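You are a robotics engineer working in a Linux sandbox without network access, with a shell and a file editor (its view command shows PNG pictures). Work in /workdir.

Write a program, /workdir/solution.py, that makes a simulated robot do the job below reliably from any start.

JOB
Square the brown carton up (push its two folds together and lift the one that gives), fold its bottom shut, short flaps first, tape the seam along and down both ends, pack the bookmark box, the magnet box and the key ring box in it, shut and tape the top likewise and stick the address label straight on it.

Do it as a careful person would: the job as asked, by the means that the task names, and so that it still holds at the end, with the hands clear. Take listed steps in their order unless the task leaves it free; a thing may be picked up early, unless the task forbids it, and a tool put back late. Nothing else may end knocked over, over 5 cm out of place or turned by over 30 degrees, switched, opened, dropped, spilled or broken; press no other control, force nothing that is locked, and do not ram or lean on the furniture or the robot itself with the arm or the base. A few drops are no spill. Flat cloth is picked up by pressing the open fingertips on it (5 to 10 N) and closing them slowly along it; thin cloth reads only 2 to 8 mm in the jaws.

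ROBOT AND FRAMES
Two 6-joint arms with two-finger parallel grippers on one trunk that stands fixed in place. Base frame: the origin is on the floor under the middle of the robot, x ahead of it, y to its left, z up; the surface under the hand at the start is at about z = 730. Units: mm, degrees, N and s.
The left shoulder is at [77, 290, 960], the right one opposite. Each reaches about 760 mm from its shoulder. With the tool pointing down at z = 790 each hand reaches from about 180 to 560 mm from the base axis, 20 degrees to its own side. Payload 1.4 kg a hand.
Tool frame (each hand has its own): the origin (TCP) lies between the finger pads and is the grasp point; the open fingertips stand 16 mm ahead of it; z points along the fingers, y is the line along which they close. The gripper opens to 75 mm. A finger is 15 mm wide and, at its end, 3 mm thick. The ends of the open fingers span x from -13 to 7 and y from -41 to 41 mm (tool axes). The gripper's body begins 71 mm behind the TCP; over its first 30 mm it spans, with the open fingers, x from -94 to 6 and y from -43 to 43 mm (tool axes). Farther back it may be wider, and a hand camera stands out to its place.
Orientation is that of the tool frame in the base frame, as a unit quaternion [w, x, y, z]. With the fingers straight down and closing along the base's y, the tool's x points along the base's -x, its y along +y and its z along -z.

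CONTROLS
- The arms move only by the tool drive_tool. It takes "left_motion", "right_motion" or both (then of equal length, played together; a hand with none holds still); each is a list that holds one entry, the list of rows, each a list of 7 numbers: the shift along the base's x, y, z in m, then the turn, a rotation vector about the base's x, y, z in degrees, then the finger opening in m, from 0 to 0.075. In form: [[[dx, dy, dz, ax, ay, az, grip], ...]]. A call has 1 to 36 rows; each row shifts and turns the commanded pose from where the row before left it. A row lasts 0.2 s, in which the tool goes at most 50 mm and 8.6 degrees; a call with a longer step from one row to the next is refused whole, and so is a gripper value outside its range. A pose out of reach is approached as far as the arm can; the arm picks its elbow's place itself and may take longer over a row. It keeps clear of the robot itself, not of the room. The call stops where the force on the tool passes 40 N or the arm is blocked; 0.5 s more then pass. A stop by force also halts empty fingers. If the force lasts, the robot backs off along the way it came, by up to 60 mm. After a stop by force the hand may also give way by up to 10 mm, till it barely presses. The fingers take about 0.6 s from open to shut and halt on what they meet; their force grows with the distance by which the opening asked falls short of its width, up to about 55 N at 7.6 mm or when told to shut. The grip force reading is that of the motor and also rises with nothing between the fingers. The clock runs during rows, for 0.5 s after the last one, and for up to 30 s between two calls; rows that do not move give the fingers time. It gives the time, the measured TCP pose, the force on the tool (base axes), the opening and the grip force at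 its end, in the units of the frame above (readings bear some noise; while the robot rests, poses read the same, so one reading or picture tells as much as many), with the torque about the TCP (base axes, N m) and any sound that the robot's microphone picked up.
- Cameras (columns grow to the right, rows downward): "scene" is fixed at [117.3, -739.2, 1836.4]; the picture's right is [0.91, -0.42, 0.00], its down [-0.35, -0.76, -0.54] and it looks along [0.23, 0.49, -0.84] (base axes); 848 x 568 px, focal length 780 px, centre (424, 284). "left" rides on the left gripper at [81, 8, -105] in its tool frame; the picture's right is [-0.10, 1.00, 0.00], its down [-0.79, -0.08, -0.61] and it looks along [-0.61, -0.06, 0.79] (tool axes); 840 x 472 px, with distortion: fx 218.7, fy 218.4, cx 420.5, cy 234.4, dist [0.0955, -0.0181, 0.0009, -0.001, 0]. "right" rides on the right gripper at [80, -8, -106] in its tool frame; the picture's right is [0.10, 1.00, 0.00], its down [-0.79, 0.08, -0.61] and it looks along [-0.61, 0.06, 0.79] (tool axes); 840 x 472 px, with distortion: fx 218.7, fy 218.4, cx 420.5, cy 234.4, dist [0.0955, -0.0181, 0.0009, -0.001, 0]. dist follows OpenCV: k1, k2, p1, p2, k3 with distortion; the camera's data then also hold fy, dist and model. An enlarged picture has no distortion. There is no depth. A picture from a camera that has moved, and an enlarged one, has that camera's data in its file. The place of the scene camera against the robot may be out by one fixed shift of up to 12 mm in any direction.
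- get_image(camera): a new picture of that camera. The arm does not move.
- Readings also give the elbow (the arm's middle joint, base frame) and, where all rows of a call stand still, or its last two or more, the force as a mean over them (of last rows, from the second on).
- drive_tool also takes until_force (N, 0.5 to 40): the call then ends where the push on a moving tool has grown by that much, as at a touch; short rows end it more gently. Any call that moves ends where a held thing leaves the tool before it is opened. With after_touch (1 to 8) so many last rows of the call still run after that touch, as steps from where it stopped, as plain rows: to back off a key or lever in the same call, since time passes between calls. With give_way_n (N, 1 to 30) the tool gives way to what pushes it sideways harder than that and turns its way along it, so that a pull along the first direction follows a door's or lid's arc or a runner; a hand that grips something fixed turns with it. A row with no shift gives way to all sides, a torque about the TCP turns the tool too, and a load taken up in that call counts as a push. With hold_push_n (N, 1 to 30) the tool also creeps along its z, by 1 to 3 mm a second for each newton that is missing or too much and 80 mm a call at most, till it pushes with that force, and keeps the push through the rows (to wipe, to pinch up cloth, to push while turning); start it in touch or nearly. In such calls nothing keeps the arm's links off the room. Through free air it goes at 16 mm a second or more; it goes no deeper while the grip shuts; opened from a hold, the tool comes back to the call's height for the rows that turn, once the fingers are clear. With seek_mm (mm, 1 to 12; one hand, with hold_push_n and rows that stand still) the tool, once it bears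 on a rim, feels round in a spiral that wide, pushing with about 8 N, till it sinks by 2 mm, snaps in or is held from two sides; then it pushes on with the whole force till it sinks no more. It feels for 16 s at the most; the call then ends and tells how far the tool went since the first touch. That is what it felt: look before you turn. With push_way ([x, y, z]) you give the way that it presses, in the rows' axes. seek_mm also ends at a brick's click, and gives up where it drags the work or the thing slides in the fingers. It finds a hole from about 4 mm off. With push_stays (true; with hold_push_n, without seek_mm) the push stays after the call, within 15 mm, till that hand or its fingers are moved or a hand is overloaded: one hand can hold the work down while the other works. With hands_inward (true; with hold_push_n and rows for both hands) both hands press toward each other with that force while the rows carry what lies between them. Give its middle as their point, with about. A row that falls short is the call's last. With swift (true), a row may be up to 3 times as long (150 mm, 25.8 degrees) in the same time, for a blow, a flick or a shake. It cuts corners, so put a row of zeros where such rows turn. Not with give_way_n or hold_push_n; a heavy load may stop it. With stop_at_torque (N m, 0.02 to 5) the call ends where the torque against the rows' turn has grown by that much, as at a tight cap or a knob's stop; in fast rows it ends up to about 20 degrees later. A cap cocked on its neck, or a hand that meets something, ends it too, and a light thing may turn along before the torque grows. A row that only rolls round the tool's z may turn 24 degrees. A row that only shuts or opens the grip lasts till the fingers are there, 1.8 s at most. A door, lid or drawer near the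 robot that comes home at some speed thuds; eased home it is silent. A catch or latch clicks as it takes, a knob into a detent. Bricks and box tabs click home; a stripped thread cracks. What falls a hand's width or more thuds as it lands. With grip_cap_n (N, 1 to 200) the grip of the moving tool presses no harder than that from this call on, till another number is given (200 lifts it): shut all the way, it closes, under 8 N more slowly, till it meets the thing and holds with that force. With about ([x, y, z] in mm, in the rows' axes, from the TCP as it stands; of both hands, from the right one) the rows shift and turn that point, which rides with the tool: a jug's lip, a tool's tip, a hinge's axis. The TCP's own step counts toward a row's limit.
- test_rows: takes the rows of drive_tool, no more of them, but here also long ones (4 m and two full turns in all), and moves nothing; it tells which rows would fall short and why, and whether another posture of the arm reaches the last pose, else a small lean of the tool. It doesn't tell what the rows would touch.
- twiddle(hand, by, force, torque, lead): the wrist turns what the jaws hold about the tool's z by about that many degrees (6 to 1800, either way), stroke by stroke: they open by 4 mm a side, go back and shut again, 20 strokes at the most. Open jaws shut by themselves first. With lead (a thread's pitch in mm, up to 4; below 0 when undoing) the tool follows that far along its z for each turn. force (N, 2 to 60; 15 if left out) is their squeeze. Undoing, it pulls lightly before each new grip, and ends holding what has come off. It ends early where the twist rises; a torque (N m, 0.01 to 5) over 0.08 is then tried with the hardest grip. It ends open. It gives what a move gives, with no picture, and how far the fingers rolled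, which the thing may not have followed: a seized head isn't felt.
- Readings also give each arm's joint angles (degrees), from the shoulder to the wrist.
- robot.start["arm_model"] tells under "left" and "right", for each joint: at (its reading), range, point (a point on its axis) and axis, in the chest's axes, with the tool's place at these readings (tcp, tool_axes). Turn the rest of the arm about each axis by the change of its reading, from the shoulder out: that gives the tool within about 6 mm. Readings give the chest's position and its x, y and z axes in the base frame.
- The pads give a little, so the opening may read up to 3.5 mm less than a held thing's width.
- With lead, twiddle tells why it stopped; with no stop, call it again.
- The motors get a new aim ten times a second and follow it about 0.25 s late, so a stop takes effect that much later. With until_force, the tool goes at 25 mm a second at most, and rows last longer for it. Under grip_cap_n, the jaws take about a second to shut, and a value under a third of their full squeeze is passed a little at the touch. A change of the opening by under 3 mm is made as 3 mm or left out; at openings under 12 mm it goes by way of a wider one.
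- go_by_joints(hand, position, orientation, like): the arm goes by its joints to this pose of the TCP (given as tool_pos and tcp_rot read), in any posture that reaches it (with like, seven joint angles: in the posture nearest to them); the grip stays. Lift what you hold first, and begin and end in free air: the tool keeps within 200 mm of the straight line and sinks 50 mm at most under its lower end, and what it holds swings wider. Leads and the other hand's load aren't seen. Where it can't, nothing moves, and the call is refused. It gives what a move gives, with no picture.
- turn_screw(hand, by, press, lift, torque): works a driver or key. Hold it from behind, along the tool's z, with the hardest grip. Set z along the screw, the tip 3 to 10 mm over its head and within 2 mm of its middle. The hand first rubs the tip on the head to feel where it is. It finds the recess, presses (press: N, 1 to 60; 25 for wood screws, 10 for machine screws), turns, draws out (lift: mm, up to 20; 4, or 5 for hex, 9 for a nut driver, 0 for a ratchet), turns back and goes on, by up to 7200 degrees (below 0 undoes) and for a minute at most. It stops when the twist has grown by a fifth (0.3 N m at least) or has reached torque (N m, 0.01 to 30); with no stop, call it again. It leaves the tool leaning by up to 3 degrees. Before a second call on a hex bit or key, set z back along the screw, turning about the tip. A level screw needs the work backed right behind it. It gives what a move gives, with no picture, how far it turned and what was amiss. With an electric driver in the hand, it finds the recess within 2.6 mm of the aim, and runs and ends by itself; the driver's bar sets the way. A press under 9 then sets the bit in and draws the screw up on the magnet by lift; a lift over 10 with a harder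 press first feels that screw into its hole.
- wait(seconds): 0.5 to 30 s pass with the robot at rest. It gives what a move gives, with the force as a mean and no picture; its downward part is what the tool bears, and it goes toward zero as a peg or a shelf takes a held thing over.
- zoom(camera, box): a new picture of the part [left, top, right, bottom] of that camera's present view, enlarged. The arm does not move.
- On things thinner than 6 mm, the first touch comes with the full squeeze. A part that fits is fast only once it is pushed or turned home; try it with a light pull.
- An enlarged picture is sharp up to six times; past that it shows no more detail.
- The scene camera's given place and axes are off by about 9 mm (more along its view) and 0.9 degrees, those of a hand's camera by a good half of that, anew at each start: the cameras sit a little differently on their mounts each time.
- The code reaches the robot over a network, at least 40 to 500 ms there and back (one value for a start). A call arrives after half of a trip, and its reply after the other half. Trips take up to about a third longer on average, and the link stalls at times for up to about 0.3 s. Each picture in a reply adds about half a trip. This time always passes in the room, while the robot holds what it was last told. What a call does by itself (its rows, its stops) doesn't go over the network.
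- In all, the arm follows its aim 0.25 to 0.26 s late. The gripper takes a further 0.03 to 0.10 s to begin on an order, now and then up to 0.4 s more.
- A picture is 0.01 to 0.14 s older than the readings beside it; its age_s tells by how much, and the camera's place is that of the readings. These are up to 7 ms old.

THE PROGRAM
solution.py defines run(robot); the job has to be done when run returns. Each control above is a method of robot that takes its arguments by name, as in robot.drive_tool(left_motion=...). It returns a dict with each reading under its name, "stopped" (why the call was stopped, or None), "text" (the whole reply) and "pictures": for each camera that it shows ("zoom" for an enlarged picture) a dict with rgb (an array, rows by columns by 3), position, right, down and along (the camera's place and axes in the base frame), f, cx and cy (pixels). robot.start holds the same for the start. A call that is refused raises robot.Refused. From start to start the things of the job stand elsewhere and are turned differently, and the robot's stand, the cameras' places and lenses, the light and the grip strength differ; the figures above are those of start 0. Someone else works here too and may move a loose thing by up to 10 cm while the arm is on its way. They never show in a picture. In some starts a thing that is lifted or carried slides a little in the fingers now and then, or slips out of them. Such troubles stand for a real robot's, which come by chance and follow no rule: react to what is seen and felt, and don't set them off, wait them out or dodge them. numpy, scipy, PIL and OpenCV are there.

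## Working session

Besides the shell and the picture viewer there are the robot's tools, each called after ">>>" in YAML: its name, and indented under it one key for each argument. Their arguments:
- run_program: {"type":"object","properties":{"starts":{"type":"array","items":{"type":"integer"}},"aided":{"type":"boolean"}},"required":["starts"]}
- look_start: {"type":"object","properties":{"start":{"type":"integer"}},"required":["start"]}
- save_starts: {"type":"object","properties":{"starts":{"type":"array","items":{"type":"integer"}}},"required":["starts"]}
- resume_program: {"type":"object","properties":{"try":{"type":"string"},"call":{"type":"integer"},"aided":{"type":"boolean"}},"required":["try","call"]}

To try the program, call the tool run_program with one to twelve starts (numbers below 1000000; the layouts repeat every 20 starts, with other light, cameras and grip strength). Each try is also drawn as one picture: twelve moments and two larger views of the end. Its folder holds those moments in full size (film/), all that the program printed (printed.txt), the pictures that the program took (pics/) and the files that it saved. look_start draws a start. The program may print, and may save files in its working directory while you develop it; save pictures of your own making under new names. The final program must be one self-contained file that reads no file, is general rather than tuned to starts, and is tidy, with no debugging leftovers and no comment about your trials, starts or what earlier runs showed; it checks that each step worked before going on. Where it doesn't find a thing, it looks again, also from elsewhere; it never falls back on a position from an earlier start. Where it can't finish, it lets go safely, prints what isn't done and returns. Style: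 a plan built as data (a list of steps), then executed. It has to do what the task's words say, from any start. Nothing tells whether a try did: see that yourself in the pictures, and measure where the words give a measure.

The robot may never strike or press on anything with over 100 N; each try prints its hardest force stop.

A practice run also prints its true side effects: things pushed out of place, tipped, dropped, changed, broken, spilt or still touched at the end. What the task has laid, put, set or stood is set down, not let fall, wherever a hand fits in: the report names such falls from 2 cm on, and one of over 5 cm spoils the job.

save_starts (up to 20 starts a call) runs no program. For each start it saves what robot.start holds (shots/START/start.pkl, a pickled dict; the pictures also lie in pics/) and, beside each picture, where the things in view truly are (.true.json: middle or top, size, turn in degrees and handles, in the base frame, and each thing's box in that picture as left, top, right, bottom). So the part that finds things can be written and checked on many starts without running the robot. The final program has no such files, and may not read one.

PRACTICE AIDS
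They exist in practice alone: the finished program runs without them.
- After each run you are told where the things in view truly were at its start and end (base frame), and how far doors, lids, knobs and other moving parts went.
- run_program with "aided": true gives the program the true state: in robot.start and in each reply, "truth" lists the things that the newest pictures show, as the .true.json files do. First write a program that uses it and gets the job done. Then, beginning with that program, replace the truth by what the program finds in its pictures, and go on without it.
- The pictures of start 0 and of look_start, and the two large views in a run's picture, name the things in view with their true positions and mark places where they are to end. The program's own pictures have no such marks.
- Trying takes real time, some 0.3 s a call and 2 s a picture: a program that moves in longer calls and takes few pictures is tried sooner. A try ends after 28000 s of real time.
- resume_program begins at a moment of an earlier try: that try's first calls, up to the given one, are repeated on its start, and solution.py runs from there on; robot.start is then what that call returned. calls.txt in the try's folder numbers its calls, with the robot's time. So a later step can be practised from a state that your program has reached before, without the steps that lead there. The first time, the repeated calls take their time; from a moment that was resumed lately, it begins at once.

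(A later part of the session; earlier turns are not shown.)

```bash
cd /workdir/fin; wc -l *.py; cat b_rig.py
```

```text
   243 a_geometry.py
   408 b_rig.py
   254 c_sight.py
   310 d_things.py
   242 e_find.py
   222 f_job.py
   216 g_clear.py
   318 h_open.py
   205 i_fold.py
    86 j_tape.py
   140 k_turn.py
    97 l_pack.py
   113 m_label.py
   106 z_plan.py
  2960 total


# ---------------------------------------------------------------- the arms

NO_PUSH = vec(0, 0, 0)
FINGER = np.array([[x, 1.5 + (16 - z) * 0.13, z, 1.5 + (16 - z) * 0.13] for z in (14, 7, -2, -13, -27, -44, -63)
                   for x in np.linspace(4, -11 - (16 - z) * 0.9, 3 + (16 - z) // 20)])
GRIPPER = np.array([[x, y, -86, 17] for x in (-80, -56, -32, -8) for y in (-29, 0, 29)]
                   + [[-2, y, -68, 12] for y in (-24, 0, 24)]
                   + [[-44, 0, -122, 34], [0, 0, -118, 14], [30, 0, -118, 14], [58, 0, -116, 14]], float)
TOOL_BALLS, ARM_BALLS = 2 * len(FINGER) + len(GRIPPER) + 1, 16
REACH_PER_DEGREE = vec(9, 9, 6, 4.5, 3.2, 2.2)
PLATE_FRONT, PLATE_Z = 161, (796, 860)  # the plate on which the arms stand
ROBOT_BODY = [spanning((-160, -420, PLATE_Z[0]), (PLATE_FRONT, 420, PLATE_Z[1])), spanning((-80, -45, 850), (10, 45, 1900)),
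              spanning((-140, -150, 0), (95, 150, 800)), *(spanning((10, y - 50, 850), (112, y + 50, 980)) for y in (300, -300))]
OWN_BODY = stacked(ROBOT_BODY)


@dataclass(frozen=True)
class Aim:
    """Where a hand is to be, and with what force it is to push there at a point of the tool."""
    tcp: np.ndarray
    rotation: np.ndarray
    grip: float
    push: np.ndarray = field(default_factory=NO_PUSH.copy)
    at: np.ndarray = field(default_factory=TIP.copy)

    @property
    def point(self):
        return self.tcp + self.rotation @ self.at

    def moved(self, shift):
        return replace(self, tcp=self.tcp + shift, push=NO_PUSH)

    def up(self, height):
        return self.moved(height * UP)

    def back(self, length):
        return self.moved(-length * self.rotation[:, 2])

    def gripping(self, grip):
        return replace(self, grip=grip)

    def pushing(self, force):
        return replace(self, push=np.asarray(force, float))

    def toward(self, other, share):
        def mix(a, b):
            return a + (b - a) * share
        rotation = spin(turn_of(other.rotation @ self.rotation.T) * share) @ self.rotation
        return Aim(mix(self.tcp, other.tcp), rotation, other.grip, mix(self.push, other.push), mix(self.at, other.at))


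def tip_at(point, rotation, grip=0.0, at=TIP):
    return Aim(point - rotation @ at, rotation, grip, at=at)


def balls(hand, links, grip, cargo=None):
    """The bulk of an arm, as rows of x, y, z and radius."""
    finger = FINGER + (0, grip / 2, 0, 0)
    tool = [finger, finger * (1, -1, 1, 1), GRIPPER, [[84, 8 * SIDE[hand], -110, 22]]]
    tool = np.vstack(tool if cargo is None else tool + [cargo.bulk])
    tool[:, :3] = tool[:, :3] @ links.rotation.T + links.tcp
    _, shoulder, elbow, forearm_end, wrist, _ = links.points
    along, motor = links.frames[2][:, 0], links.frames[3][:, 2]
    arm = [(*wrist, 35), (*(wrist + 56 * motor), 38), (*((wrist + forearm_end) / 2 + 20 * motor), 32), (*elbow, 58)]
    arm += [(*(forearm_end - d * along), 38 if d in (0, 240) else 34) for d in range(0, 241, 40)]
    arm += [(*(shoulder + (elbow - shoulder) * share), 42) for share in (0, 0.2, 0.4, 0.6, 0.8)]
    return np.vstack([tool, arm])


def apart(a, b):
    return (cdist(a[:, :3], b[:, :3]) - a[:, 3:] - b[:, 3]).min()


class Arm:
    """One arm: its model, what it was last told, and what it holds."""

    def __init__(self, hand, start):
        picture = start["pictures"][hand]
        self.hand, self.reading = hand, start
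        tcp, rotation = self.sent = self.read_pose()
        facing = axes(np.array(picture["along"]), np.array(picture["right"]))
        self.model = ArmModel(hand, rotation.T @ (picture["position"] - tcp), rotation.T @ facing)
        self.trim = np.zeros(6)
        self.cargo = None  # what it holds, in the tool frame
        self.aim = Aim(tcp, rotation, 75.0)
        self.aim = self.here()

    def read(self, name):
        return self.reading[f"{self.hand}_{name}"]

    def read_pose(self):
        w, x, y, z = self.read("tcp_rot")
        return vec(*self.read("tool_pos")), Rotation.from_quat([x, y, z, w]).as_matrix()

    def read_joints(self):
        return vec(*self.read("joint angles"))[[0, 1, 3, 4, 5, 6]]

    def loaded_joints(self):
        """The joints as read, less what the links bend under the load and the push."""
        q = self.read_joints()
        return q - self.model.flex * self.torques(q, self.aim)

    def joints(self):
        q = self.loaded_joints()
        return q + self.model.error(q)

    def pose(self, q=None):
        return self.model.links(self.joints() if q is None else q)[3:]

    def here(self):
        """The aim that asks for nothing but the present pose."""
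        return Aim(*self.pose(), self.aim.grip, at=self.aim.at)

    def gap(self):
        return self.read("finger_gap")

    def bulk(self, q=None, grip=None):
        links = self.model.links(self.joints() if q is None else q)
        return balls(self.hand, links, self.gap() if grip is None else grip, self.cargo)

    def room(self, q, grip, own, solids):
        """The distance of the arm's bulk from the solids, and from the robot's body as the robot itself reckons it."""
        least = (gaps(own[:-5, :3], solids) - own[:-5, 3]).min()
        if (gaps(own[:-5, :3], OWN_BODY) - own[:-5, 3]).min() > 50:
            return least
        read = balls(self.hand, chain(self.hand, q - self.model.error(q)), grip)[:-5]
        return min(least, (gaps(read[:, :3], OWN_BODY) - read[:, 3]).min() - 2)

    def solve(self, aim):
        """True joint angles for an aim, and how many degrees they stay off the limits."""
        q, margin = self.model.inverse(aim.tcp, aim.rotation)
        if q is None:
            return None, margin
        q_read = q - self.model.offsets
        return q, min((q_read - LIMITS[:, 0]).min(), (LIMITS[:, 1] - q_read).min(), q[2] - 18)

    def torques(self, q, aim):
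        """What the joints have to bear for the load and the push."""
        links = self.model.links(q)
        torque = joint_torques(links, aim.point, aim.push)
        if self.cargo is not None:
            torque += joint_torques(links, self.cargo.carried(aim).at(*self.cargo.balance), self.cargo.weight * UP)
        return torque

    def command(self, aim):
        """The pose to ask for, so that the hand truly gets to the aim."""
        q, margin = self.solve(aim)
        if margin < -4:
            raise Trouble(f"the {self.hand} hand can't reach {aim.tcp.round()}")
        give = self.torques(q, aim) * (np.degrees(1 / STIFFNESS) + self.model.flex)
        return forward(self.hand, q - self.model.error(q) + self.trim + give)

    def correct(self, share, blocked=NO_PUSH):
        """Trims the command by a share of what the hand is off, except along a blocked direction."""
        aim = self.aim.moved(blocked * np.dot(self.here().point - self.aim.point, blocked))
        wanted = self.solve(aim)[0]
        if wanted is not None:
            self.trim = self.trim + share * (wanted - self.joints())


class Rig:
    """Moves the arms in true coordinates, round the things that stand in the room."""

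    def __init__(self, robot):
        self.robot = robot
        self.arms = {hand: Arm(hand, robot.start) for hand in HANDS}
        self.things = {}
        self.heard = []
        self.random = np.random.default_rng(0)

    def __getitem__(self, hand):
        return self.arms[hand]

    def solids(self, *without, extra=()):
        standing = [b for name, thing in self.things.items() if name not in without for b in thing.blocks()]
        return stacked(ROBOT_BODY + standing + list(extra))

    def take_reading(self, reply):
        for arm in self.arms.values():
            arm.reading = {name: value for name, value in reply.items() if name.startswith(arm.hand + "_")}
        self.heard += re.findall(r"[a-z]+", " ".join(re.findall(r"heard: (.*)", reply["text"])))

    # -- straight moves

    def send(self, tracks, **options):
        """Plays equally long lists of aims. Gives the reason for a stop, if any."""
        poses = {hand: [self[hand].sent] + [self[hand].command(aim) for aim in track] for hand, track in tracks.items()}
        count = len(next(iter(tracks.values())))
        plan = []
        for i in range(count):
            ends = {hand: (Aim(*poses[hand][i], 0), Aim(*poses[hand][i + 1], tracks[hand][i].grip)) for hand in tracks}
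            parts = max(rows_between(a, b, 49, 8.5) for a, b in ends.values())
            plan += [(i, {hand: a.toward(b, (k + 1) / parts) for hand, (a, b) in ends.items()}) for k in range(parts)]
        for first in range(0, len(plan), 36):
            batch = plan[first:first + 36]
            lines = {hand: [Aim(*self[hand].sent, 0)] + [row[hand] for _, row in batch] for hand in tracks}
            motions = {f"{hand}_motion": [[row_of(a, b) for a, b in zip(line, line[1:])]]
                       for hand, line in lines.items()}
            reply = self.robot.drive_tool(**motions, **options)
            self.take_reading(reply)
            stop = reply["stopped"] or next((line for line in reply["text"].splitlines() if "out of reach" in line), None)
            for hand, line in lines.items():
                self.book(self[hand], line, tracks[hand][batch[-1][0]], stop)
            if stop:
                return stop
        return None

    @staticmethod
    def book(arm, line, aim, stop):
        """Notes where a call has left the commanded pose."""
        if not stop:
            arm.sent, arm.aim = (line[-1].tcp, line[-1].rotation), aim
            return
        arm.sent = arm.read_pose()
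        if "on the row's line" in stop:
            spots = [a.toward(b, share) for a, b in zip(line, line[1:]) for share in np.linspace(0, 1, 11)]
            nearest = min(spots, key=lambda spot: norm(spot.tcp - arm.sent[0]))
            arm.sent = nearest.tcp, nearest.rotation
        arm.aim = aim
        arm.aim = arm.here()

    def move(self, *steps, speed=25, turn=7, touch=None, loose=False, **options):
        """Goes straight through the steps, each a dict of aims by hand; speed and turn are per row.

        With touch (N) it ends at a touch and tells whether there was one. With loose, it goes on
        when something that lay between the fingers leaves them.
        """
        latest = {hand: self[hand].aim for step in steps for hand in step}
        tracks = {hand: [] for hand in latest}
        for step in steps:
            goal = {**latest, **step}
            count = max(rows_between(latest[hand], goal[hand], speed, turn) for hand in goal)
            for hand in goal:
                tracks[hand] += [latest[hand].toward(goal[hand], (i + 1) / count) for i in range(count)]
            latest = goal
        if touch:
            options["until_force"] = touch
        stop = self.send(tracks, **options)
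        while stop and loose and "left the tool" in stop:
            done = int(np.argmin(sum(cdist([self[hand].aim.tcp], [aim.tcp for aim in track])[0]
                                     for hand, track in tracks.items())))
            done = min(done + 1, len(next(iter(tracks.values()))) - 1)
            tracks = {hand: track[done:] for hand, track in tracks.items()}
            stop = self.send(tracks, **options)
        if stop and not (touch and "as much as was asked" in stop):
            raise Trouble(stop.split(";")[0])
        return bool(stop)

    def grip(self, hands, opening, force=200):
        """Opens or shuts the fingers where they are."""
        step = {hand: self[hand].aim.gripping(opening) for hand in hands}
        self.move(step, loose=True, grip_cap_n=force)

    def settle(self, *hands):
        """Makes up for friction in the joints, until the hands are at their aims."""
        for _ in range(2):
            off = [hand for hand in hands if rows_between(self[hand].here(), self[hand].aim, 1.2, 0.7) > 1]
            if not off:
                return
            for hand in off:
                self[hand].correct(0.85)
            self.move({hand: self[hand].aim for hand in off})

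    def feel_down(self, hand, depth, force=4):
        """Lowers the hand to a touch and gives the aim there."""
        if not self.move({hand: self[hand].aim.up(-depth)}, speed=4, touch=force):
            raise Trouble(f"the {hand} hand found nothing under it")
        return self[hand].aim

    # -- moves through free air

    def clearance(self, hand, q, grip, solids, other):
        own = self[hand].bulk(q, grip)
        return min(self[hand].room(q, grip, own, solids), apart(own, other))

    def ease(self, moments, without=(), floor=-math.inf):
        """The least margin over some moments, in mm to anything; a degree to a joint's limit counts as 3.

        A moment is a dict of aims by hand. Under "at" it may have a thing that the fingertips work on:
        to that and to the table, the fingers may come the nearer the nearer their tips are. Under
        "cargo" it may have what the hands hold, by hand.
        """
        least, solved = math.inf, []
        for moment in moments:
            joints = {}
            for hand in moment.keys() & HANDS:
                joints[hand], margin = self[hand].solve(moment[hand])
                least = min(least, 3 * margin if margin > 0 else margin - 200)
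                if least <= floor or joints[hand] is None:
                    return least
            solved.append((moment, joints))
        solids, table = self.solids("table", *without), self.things["table"].blocks()
        for moment, joints in solved:
            worked, bulks = stacked(table + (moment["at"].blocks() if "at" in moment else [])), []
            for hand, q in joints.items():
                aim = moment[hand]
                own = balls(hand, self[hand].model.links(q), aim.grip, moment.get("cargo", {}).get(hand))
                depth = np.linalg.norm(((own[:, :3] - aim.tcp) @ aim.rotation - TIP)[:, ::2], axis=1)
                depth[TOOL_BALLS:len(own) - ARM_BALLS] = 0
                close = (gaps(own[:, :3], worked).min(0) - own[:, 3]) * np.maximum(1, 90 / np.maximum(depth, 1))
                least = min(least, close[depth > 26].min(), self[hand].room(q, aim.grip, own, solids))
                bulks.append(own)
            if len(bulks) > 1:
                least = min(least, apart(*bulks))
            if least <= floor:
                break
        return least

    def route(self, hand, goal, solids, other, distance, room=28.0):
        """Joint angles of a way that keeps clear of everything and ends at that distance from the other arm, or None."""
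        arm = self[hand]
        low, high = LIMITS.T + arm.model.offsets + [[1], [-1]]
        first, (last, margin) = np.clip(arm.joints(), low, high), arm.solve(goal)
        grip = max(goal.grip, arm.gap())
        if margin < -1 or apart(arm.bulk(last, grip), other) < distance:
            return None
        ends = [(q, self.clearance(hand, q, grip, solids, other) - 3) for q in (first, last)]

        def free(a, b):
            count = math.ceil(span(a, b) / 18)
            for i in self.random.permutation(count):
                q = a + (b - a) * (i + 1) / count
                needed = min(room, *(least + 0.08 * span(q, end) for end, least in ends))
                if self.clearance(hand, q, grip, solids, other) < needed:
                    return False
            return True

        def sample(spread):
            q = first + (last - first) * self.random.random() + spread * (self.random.normal(size=6) * 20 - (0, 12, 0, 0, 0, 0))
            return np.clip(q, np.maximum(low, (-95, -60, 25, -88, 2, -118)), np.minimum(high, (100, 90, 165, 88, 178, 118)))

        return connect(first, last, free, sample)

    def travel(self, goals, without=(), speed=42):
        """Takes the hands to their goals through free air, one after the other."""
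        solids = self.solids(*without)
        for order in itertools.permutations(goals):
            bulks, routes = {hand: self[hand].bulk() for hand in HANDS}, {}
            for hand in order:
                routes[hand] = self.route(hand, goals[hand], solids, bulks[OTHER[hand]], 0 if hand == order[-1] else 30)
                if routes[hand] is None:
                    break
                bulks[hand] = self[hand].bulk(routes[hand][-1], goals[hand].grip)
            else:
                for hand, route in routes.items():
                    self.follow(hand, route, goals[hand], speed)
                return
        raise Blocked(f"no free way for the {' and '.join(goals)} hand")

    def follow(self, hand, route, goal, speed):
        arm, track = self[hand], []
        for a, b in zip(route, route[1:]):
            spots = [Aim(*arm.pose(a + (b - a) * share), goal.grip) for share in np.linspace(0, 1, 9)]
            count = math.ceil(sum(max(norm(u.tcp - v.tcp) / speed, norm(turn_of(u.rotation @ v.rotation.T)) * 5.4 / speed)
                                  for u, v in zip(spots, spots[1:])) + 1e-6)
            track += [Aim(*arm.pose(a + (b - a) * (i + 1) / count), goal.grip) for i in range(count)]
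            track.append(track[-1])
        track[-1] = goal
        arm.trim = np.zeros(6)
        stop = self.send({hand: track})
        if stop:
            raise Trouble(stop.split(";")[0])
        if arm.cargo is None and rows_between(Aim(*arm.sent, 0), Aim(*arm.read_pose(), 0), 3, 1.5) > 1:
            arm.sent = arm.read_pose()
            self.move({hand: goal})


def rows_between(a, b, speed, turn):
    angle = norm(turn_of(b.rotation @ a.rotation.T))
    return max(1, math.ceil(max(norm(b.tcp - a.tcp) / speed, angle / turn) - 1e-6))


def row_of(a, b):
    return [*((b.tcp - a.tcp) / 1000).tolist(), *turn_of(b.rotation @ a.rotation.T).tolist(), float(b.grip) / 1000]


def span(a, b):
    """Roughly how far an arm sweeps between two sets of joint angles (mm)."""
    return norm((a - b) * REACH_PER_DEGREE)


def connect(first, last, free, sample, tries=500):
    """Grows a tree of free moves from each end until they meet, then cuts the corners."""
    if free(first, last):
        return [first, last]
    trees = [[first]], [[last]]

    def nearest(tree, q):
        return min(tree, key=lambda branch: span(branch[-1], q))

    for attempt in range(tries):
        side, q = attempt % 2, sample(min(2.0, 0.4 + attempt / 100))
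        branch = nearest(trees[side], q)
        q = branch[-1] + (q - branch[-1]) * min(1, (120 if attempt % 4 > 1 else 400) / max(span(q, branch[-1]), 1))
        if not free(branch[-1], q):
            continue
        trees[side].append(branch + [q])
        rest = nearest(trees[1 - side], q)
        if free(q, rest[-1]):
            way = branch + [q] + rest[::-1]
            way, short, i = way[::-1] if side else way, [first], 0
            while i < len(way) - 1:
                i = next(j for j in range(len(way) - 1, i, -1) if j == i + 1 or free(way[i], way[j]))
                short.append(way[i])
            return short
    return None
```

```bash
cd /workdir/fin; cat a_geometry.py f_job.py
```

```text
"""Makes up a flat carton, packs three boxes in it, tapes it shut and labels it.

The arms first calibrate themselves from what their cameras see. After that every
place is a true place in the base frame (mm, degrees, N), found with the hand cameras.
"""
import itertools
import math
import re
from collections import namedtuple
from contextlib import contextmanager
from dataclasses import dataclass, field, replace
from functools import cached_property, partial

import cv2
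import numpy as np
from scipy import sparse
from scipy.spatial.distance import cdist
from scipy.spatial.transform import Rotation

LEFT, RIGHT = "left", "right"
HANDS = (LEFT, RIGHT)
SIDE = {LEFT: 1, RIGHT: -1}
OTHER = {LEFT: RIGHT, RIGHT: LEFT}
TABLE_Z = 730.0


class Trouble(Exception):
    """A step did not go as it should."""


class Blocked(Trouble):
    """There is no way to a goal."""


class Moved(Trouble):
    """A thing is not where the step was planned for."""


# ---------------------------------------------------------------- geometry

def vec(*values):
    return np.array(values, float)


UP = vec(0, 0, 1)


def norm(v):
    return float(np.linalg.norm(v))


def unit(v):
    v = np.asarray(v, float)
    return v / np.linalg.norm(v, axis=-1, keepdims=True)


def cos_sin(angle):
    return math.cos(math.radians(angle)), math.sin(math.radians(angle))


def rx(angle):
    c, s = cos_sin(angle)
    return np.array([[1, 0, 0], [0, c, -s], [0, s, c]])


def ry(angle):
    c, s = cos_sin(angle)
    return np.array([[c, 0, s], [0, 1, 0], [-s, 0, c]])


def rz(angle):
    c, s = cos_sin(angle)
    return np.array([[c, -s, 0], [s, c, 0], [0, 0, 1]])


def spin(turn):
    """The rotation matrix of a rotation vector."""
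    return cv2.Rodrigues(np.radians(np.asarray(turn, float)))[0]


def turn_of(rotation):
    """The rotation vector of a rotation matrix."""
    return np.degrees(Rotation.from_matrix(rotation).as_rotvec())


def heading(v):
    return math.degrees(math.atan2(v[1], v[0]))


def wrap(angle, about=0.0, period=360.0):
    """The equivalent angle that lies nearest to `about`."""
    return about + (angle - about + period / 2) % period - period / 2


def axes(z, x):
    """The frame with this z whose x is nearest to the one given."""
    z = unit(z)
    x = unit(x - z * np.dot(x, z))
    return np.column_stack([x, np.cross(z, x), z])


def leaning(toward, tilt=0.0, roll=0.0):
    """Fingers down, their tips leaning toward a heading; at roll 0 the camera trails."""
    return rz(toward) @ ry(180 - tilt) @ rz(roll)


def sideways(toward, dip, camera_side):
    """Fingers along a heading and dipping, one above the other; +1 has the camera on their left."""
    return leaning(toward, 90 - dip, 90 * camera_side)


def at_height(point, z):
    return vec(point[0], point[1], z)


Block = namedtuple("Block", "centre rotation half")


def block(centre, rotation, half):
    return Block(np.asarray(centre, float), np.asarray(rotation, float), np.asarray(half, float))


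def spanning(low, high):
    low, high = vec(*low), vec(*high)
    return block((low + high) / 2, np.eye(3), (high - low) / 2)


def stacked(blocks):
    return Block(*map(np.array, zip(*blocks)))


def gaps(points, solids):
    """Signed distances from stacked blocks (rows) to points (columns)."""
    d = np.abs((points - solids.centre[:, None]) @ solids.rotation) - solids.half[:, None]
    return np.sqrt((np.maximum(d, 0) ** 2).sum(-1)) + np.minimum(d.max(-1), 0)


def best(options, score, enough=math.inf):
    """The best option and its score; score(option, floor) may give up below the floor."""
    winner, floor = None, -math.inf
    for option in options:
        value = score(option, floor)
        if value > floor:
            winner, floor = option, value
            if floor >= enough:
                break
    return winner, floor


# ---------------------------------------------------------------- kinematics

SHOULDER = {LEFT: vec(60, 300, 960), RIGHT: vec(60, -300, 960)}
LIMITS = np.array([[-148, 173], [-88, 118], [2, 175], [-88, 88], [2, 178], [-118, 118]], float)
STIFFNESS = vec(300, 300, 280, 17, 15, 12)  # N m per radian, of the motors
TIP = vec(3, 0, 16)  # the end of the shut fingers, in the tool frame
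Chain = namedtuple("Chain", "axes points frames tcp rotation")


def chain(hand, q, shift=0.0, tilt=np.eye(3)):
    """Joint axes, points on them, link frames and the tool's pose; the shoulder may be shifted and tilted."""
    s, p1 = -SIDE[hand], SHOULDER[hand] + shift
    f1 = tilt @ rz(s * q[0])
    f2 = f1 @ ry(q[1])
    f3 = f2 @ ry(q[2] - 90)
    f4 = f3 @ ry(q[3])
    f5 = f4 @ rz(s * (90 - q[4]))
    f6 = f5 @ rx(s * q[5])
    p2 = p1 + 20 * f1[:, 0]
    p3 = p2 + 264 * f2[:, 2]
    p4 = p3 + 245 * f3[:, 0] + 60 * f3[:, 2]
    p5 = p4 + 74 * f4[:, 0]
    rotation = f6[:, ::-1] * [-1, 1, 1]
    return Chain(np.array([s * f1[:, 2], f1[:, 1], f1[:, 1], f1[:, 1], -s * f4[:, 2], s * f5[:, 0]]),
                 np.array([p1, p2, p3, p4, p5, p5]), (f1, f2, f3, f4, f5),
                 p5 + rotation @ (44, 0, 166.3), rotation)


def forward(hand, q):
    return chain(hand, q)[3:]


def inverse(hand, tcp, rotation):
    """Joint angles for a pose (None out of reach) and their least margin to a limit."""
    s = -SIDE[hand]
    wrist = tcp - rotation @ (44, 0, 166.3) - SHOULDER[hand]
    swing = heading(wrist)
    wrist, z = rz(-swing) @ wrist, rz(-swing) @ rotation[:, 2]
    pitch = math.degrees(math.atan2(-z[2], z[0]))
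    yaw = math.degrees(math.asin(min(1.0, max(-1.0, z[1]))))
    c, si = cos_sin(pitch)
    out, high = wrist[0] - 20 - 74 * c, wrist[2] + 74 * si
    upper, fore, span = 264, math.hypot(245, 60), math.hypot(out, high)
    c = (span ** 2 - upper ** 2 - fore ** 2) / (2 * upper * fore)
    if abs(c) > 1:
        return None, -10 - abs(span - upper - fore) / 3
    bend = math.acos(c)
    q2 = math.degrees(math.atan2(out, high) - math.atan2(fore * math.sin(bend), upper + fore * c))
    q3 = math.degrees(bend + math.atan2(60, 245))
    rest = (rz(swing) @ ry(pitch) @ rz(yaw)).T @ rotation[:, 1]
    q = vec(s * swing, q2, q3, wrap(pitch - q2 - q3 + 90), 90 - s * yaw, s * heading(rest[1:]))
    return q, min((q - LIMITS[:, 0]).min(), (LIMITS[:, 1] - q).min(), math.degrees(bend))


def joint_torques(links, point, force, joints=6):
    """What a force at a point of the arm does to the joints before it (N m)."""
    x, y, z = force
    torque = (links.axes * ((point - links.points) @ np.array([[0, -z, y], [z, 0, -x], [-y, x, 0]]))).sum(1) / 1000
    torque[joints:] = 0
    return torque


def weight_torques(hand, q):
    links = chain(hand, q)
    p = links.points
    parts = ((13, (p[1] + p[2]) / 2, 2), (9, (p[2] + p[3]) / 2, 3), (4.5, (p[3] + p[4]) / 2, 4),
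             (4, p[4], 5), (7, links.tcp + links.rotation @ (-36, 0, -95), 6))
    return sum(joint_torques(links, point, -weight * UP, joints) for weight, point, joints in parts)


@dataclass
class ArmModel:
    """How an arm and its camera truly lie, against what is read."""
    hand: str
    mount_at: np.ndarray
    mount_axes: np.ndarray
    offsets: np.ndarray = field(default_factory=lambda: np.zeros(6))
    flex: np.ndarray = field(default_factory=lambda: vec(0, 0.07, 0.02, 0.4, 0.7, 0.1))
    shift: np.ndarray = field(default_factory=lambda: np.zeros(3))
    tilt: np.ndarray = field(default_factory=lambda: ry(-0.9))

    def links(self, q):
        return chain(self.hand, q, self.shift, self.tilt)

    def inverse(self, tcp, rotation):
        shoulder = SHOULDER[self.hand]
        return inverse(self.hand, shoulder + (tcp - shoulder - self.shift) @ self.tilt, self.tilt.T @ rotation)

    def error(self, q):
        return self.offsets + self.flex * weight_torques(self.hand, q)

    def camera(self, q_read):
        tcp, rotation = self.links(q_read + self.error(q_read))[3:]
        return tcp + rotation @ self.mount_at, rotation @ self.mount_axes


# ---------------------------------------------------------------- the job's state, and looking at it

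CARTON, GUN, FEEDER = "carton", "tape gun", "label feeder"
PARK = {hand: Aim(vec(200, 500 * SIDE[hand], 1040), leaning(50 * SIDE[hand], 20), 75.0) for hand in HANDS}
CLEAR_SIGHT = ry(-9)[:, 2]  # in the tool frame: the middle of what the camera sees past the fingers
GOOD_MATCH = 0.62
Load = namedtuple("Load", "name origin gap")
Load.__doc__ = "What a hand carries: its name, how it lay before, and how far it keeps the fingers apart."


def nearest_first(*offsets):
    """All combinations of the offsets, those from the start of each list first."""
    ranks = sorted(itertools.product(*(range(len(values)) for values in offsets)), key=norm)
    return [tuple(values[k] for values, k in zip(offsets, rank)) for rank in ranks]


def both_ways(step, count):
    return [0] + [sign * step * k for k in range(1, count + 1) for sign in (1, -1)]


def displacement(a, b):
    return float(np.linalg.norm(a.outline - replace(a, centre=b.centre, rotation=b.rotation).outline, axis=1).max())


def choose(options, score, what, enough=25, least=2):
    option, margin = best(options, score, enough)
    if margin < least:
        raise Trouble(f"there is no room to {what}")
    return option


class Job:
    """What is known of the room, and the means to look at it."""

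    def __init__(self, robot):
        self.rig = Rig(robot)
        self.things = self.rig.things
        self.things.update(unknown=Unknown(vec(0, 0, 0), np.eye(3)), table=Table(vec(100, 330, TABLE_Z), np.eye(3)))
        self.tints = self.gun_home = None
        self.last_seen = None  # the carton, as opposed to where it is taken to be
        self.loads, self.lost = {}, set()
        self.holding = False  # whether the left hand keeps the long flaps down

    @property
    def carton(self):
        return self.things[CARTON]

    @carton.setter
    def carton(self, carton):
        self.things[CARTON] = carton

    @contextmanager
    def supposing(self, name, thing):
        """For planning: the room with one thing elsewhere."""
        actual, self.things[name] = self.things[name], thing
        try:
            yield
        finally:
            self.things[name] = actual

    def space(self, thing, *without, overhang=15):
        """How far a thing would be from all others, and from hanging too far over the table's edge."""
        foot = thing.outline[thing.outline[:, 2] < thing.outline[:, 2].min() + 12]
        return min(gaps(thing.outline, self.rig.solids("table", *without)).min(),
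                   overhang + 20 - self.things["table"].overhang(foot))

    def park(self, *hands):
        away = {hand: PARK[hand] for hand in hands if norm(self.rig[hand].aim.tcp - PARK[hand].tcp) > 20}
        self.rig.travel(away)

    def take(self, hand, name, aim, gap):
        """Notes that the hand has shut on a thing, which lies in it as if the hand were at the aim."""
        self.loads[hand] = Load(name, self.things.pop(name), gap)
        self.rig[hand].cargo = self.loads[hand].origin.seen_from(aim)

    def leave(self, hand, place):
        """Notes that the hand's load now lies at that place."""
        self.things[self.loads.pop(hand).name], self.rig[hand].cargo = place, None

    def sight_load(self, hand, cameras):
        """Measures how the load lies in the hand."""
        arm, name = self.rig[hand], self.loads[hand].name
        views, here = [View(self.rig, camera) for camera in cameras], arm.here()
        fit = refine(arm.cargo.carried(here), views, self.screens(name), ("x", "y", "z", "roll", "pitch", "turn"))
        if fit.match < GOOD_MATCH:
            raise Trouble(f"the {name} can't be made out in the hand")
        arm.cargo = fit.thing.seen_from(here)

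    def view_from(self, hand, eye, target):
        """Takes the camera to about the eye, with the target in plain sight."""
        arm, solids, other = self.rig[hand], self.rig.solids(), self.rig[OTHER[hand]].bulk()

        def aims():
            for *shift, roll in nearest_first((0, -50, 50, -100, -160), both_ways(65, 2), (0, -50, 50, 100), both_ways(30, 3)):
                rotation = axes(target - eye - shift, SHOULDER[hand] - eye - 150 * UP) @ rz(roll) @ ry(9)
                yield Aim(eye + shift - rotation @ arm.model.mount_at, rotation, 75.0 if arm.cargo is None else 0.0)

        def score(aim, floor):
            q, margin = arm.solve(aim)
            return 3 * margin if 3 * margin <= max(floor, 0) else min(3 * margin, self.rig.clearance(hand, q, 75, solids, other))

        self.rig.travel({hand: choose(aims(), score, f"look with the {hand} hand", least=8)})
        return View(self.rig, hand)

    def screens(self, name):
        """What may hide a thing from the cameras."""
        held = [self.rig[hand].cargo.carried(self.rig[hand].here()) for hand, load in self.loads.items() if load.name != name]
        standing = [thing for other, thing in self.things.items() if other not in (name, "unknown", "table")]
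        return ROBOT_BODY + [part for thing in standing + held for part in thing.blocks()]

    def search(self, name, views):
        """Looks for a thing in all that the views show, or widely round its last place."""
        others, last = self.screens(name), self.things.get(name)
        if name == CARTON:
            if last is None:
                return find_flat_carton(views, others)
            return find_carton([last] + [self.last_seen] * (self.last_seen.upright != last.upright), views, others)
        near = None if last is None else last.centre
        if name in BOXES:
            floors = [TABLE_Z] if last is None else [TABLE_Z, TABLE_Z + 30][:1 + int(self.things["table"].overhang([near]) > -100)]
            return max((find_box(name, views, self.tints, others, near, floor) for floor in floors), key=worth)
        return (find_gun if name == GUN else find_feeder)(views, self.tints, others, near)

    def accept(self, name, fit, doubt=0.0):
        """Notes a fit if it is good, and tells whether it was."""
        good = fit.match > GOOD_MATCH + doubt and fit.seen > 250
        if good:
            thing = fit.thing
            if name in BOXES and name in self.things:
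                thing = thing.placed(thing.centre, wrap(thing.yaw, self.things[name].yaw, 180))
            self.things[name] = thing
            self.last_seen = thing if name == CARTON else self.last_seen
        return good

    def find(self, name, hand, free=(), spans=None):
        """Goes and looks at a thing, from more and more places until it is found."""
        views = []
        for turn, out, height, doubt in ((0, 170, 300, 0.14), (-50, 200, 280, 0.08), (50, 200, 280, 0.04), (0, 60, 350, 0)):
            target = self.things[name].centre
            away = rz(turn) @ unit(at_height(SHOULDER[hand] - target, 0))
            views.append(self.view_from(hand, target + out * away + height * UP, target))
            close = locate(self.things[name], views, self.screens(name), {**NEARBY, **(spans or {})}, free)
            if self.accept(name, close, doubt) or self.accept(name, self.search(name, views), doubt):
                return
        raise Trouble(f"the {name} can't be found")

    def glance(self, name, hands, free=(), spans=None):
        """Looks at a thing from where the hands are. Tells whether it was seen near its last place."""
        views = [View(self.rig, hand) for hand in hands]
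        return self.accept(name, locate(self.things[name], views, self.screens(name), {**NEARBY, **(spans or {})}, free), 0.05)

    def approach(self, name, goals, free=()):
        """Brings the hands up to a thing and makes sure that it still lies there."""
        goals = {hand: goals[hand] for hand in HANDS if hand in goals}
        before = self.things[name]
        try:
            self.rig.travel(goals)
        except Blocked:
            self.park(*goals)
            self.rig.travel(goals)
        if not self.glance(name, goals, free):
            self.find(name, next(iter(goals)), free)
            if displacement(before, self.things[name]) < 18:
                self.rig.travel(goals)
        if displacement(before, self.things[name]) >= 18:
            raise Moved(f"the {name} has moved")


CALIBRATION_JOINTS = {
    LEFT: ((43, 43, 50, 55, 123, 38), (29, 35, 70, 34, 52, -52), (19, 31, 102, -16, 20, -9),
           (50, 19, 155, -75, 110, 84), (39, 35, 62, 70, 82, -76), (-57, 13, 134, 72, 27, 3),
           (20, 39, 60, 75, 67, 58), (94, 1, 152, -72, 158, -85), (15, -73, 146, 35, 65, 62)),
    RIGHT: ((36, 42, 71, 76, 156, 94), (-35, 14, 153, -53, 30, 42), (-21, 35, 83, 66, 47, 43),
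            (36, 39, 75, 78, 122, -21), (-18, 7, 115, 14, 38, -100), (32, 4, 155, -73, 121, 33),
            (57, 6, 151, -42, 158, -110), (37, 48, 45, 58, 111, 38), (32, -54, 165, -9, 123, 44))}
# Eyes and targets: a first round over the table, and a second for what that missed.
SURVEYS = ({LEFT: (((290, 230, 1090), (340, 170, 730)), ((420, 120, 1100), (580, 80, 760)), ((300, 60, 1090), (330, -30, 730))),
            RIGHT: (((300, -200, 1100), (360, -170, 730)), ((420, -300, 1100), (560, -250, 740)),
                    ((380, -500, 1090), (520, -560, 750)), ((260, -480, 1090), (300, -570, 730)))},
           {LEFT: (((260, 60, 1060), (220, 90, 730)), ((400, 280, 1080), (560, 120, 760)), ((380, -20, 1100), (480, -60, 730))),
            RIGHT: (((260, -330, 1080), (260, -280, 730)), ((380, -120, 1100), (500, -40, 730)), ((330, -640, 1060), (440, -620, 750)))})


def look_round(job, sights, hand):
    views = [job.view_from(hand, vec(*eye), vec(*target)) for eye, target in sights[hand]]
    job.park(hand)
    return views


def survey(job):
    """Calibrates the arms on the table and the leaflet, and finds all things of the job."""
    rig, views, overview = job.rig, [], []
    job.park(*HANDS)
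    for hand in HANDS:
        for joints in CALIBRATION_JOINTS[hand]:
            rig.travel({hand: Aim(*forward(hand, vec(*joints)), 75.0)})
            views.append(View(rig, hand))
        overview += look_round(job, SURVEYS[0], hand)
    views += overview
    leaflet = find_leaflet(views[::2], calibrate(rig, views))
    if leaflet.match < GOOD_MATCH:
        raise Trouble("the leaflet can't be made out")
    job.things["leaflet"], job.tints = leaflet.thing, table_tints(views)
    missing = [FEEDER, *BOXES, GUN, CARTON]
    for sights in (*SURVEYS[1:], None):
        missing = [name for name in missing if not job.accept(name, job.search(name, overview))]
        if missing and sights is None:
            raise Trouble(f"the {' and the '.join(missing)} can't be found")
        if missing:
            overview += [view for hand in HANDS for view in look_round(job, sights, hand)]
    table = find_table(views, job.screens("table"))
    if table.match < GOOD_MATCH:
        raise Trouble("the table's edges can't be made out")
    plate = locate(Plate(vec(0, 0, 0), np.eye(3)), views, [], {"x": 21}, ["z"])
    shift = vec(-plate.thing.centre[0] * (plate.match > GOOD_MATCH), 0, 0)
    job.things["table"] = level(rig, table.thing, views, shift)
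    for name in ("leaflet", FEEDER, *BOXES, GUN, CARTON):
        thing = job.things[name].varied("x", shift[0])
        job.things[name] = refine(thing, views, job.screens(name), ("x", "y", "yaw"), (4, 3, 2, 2)).thing
    del job.things["unknown"]
```

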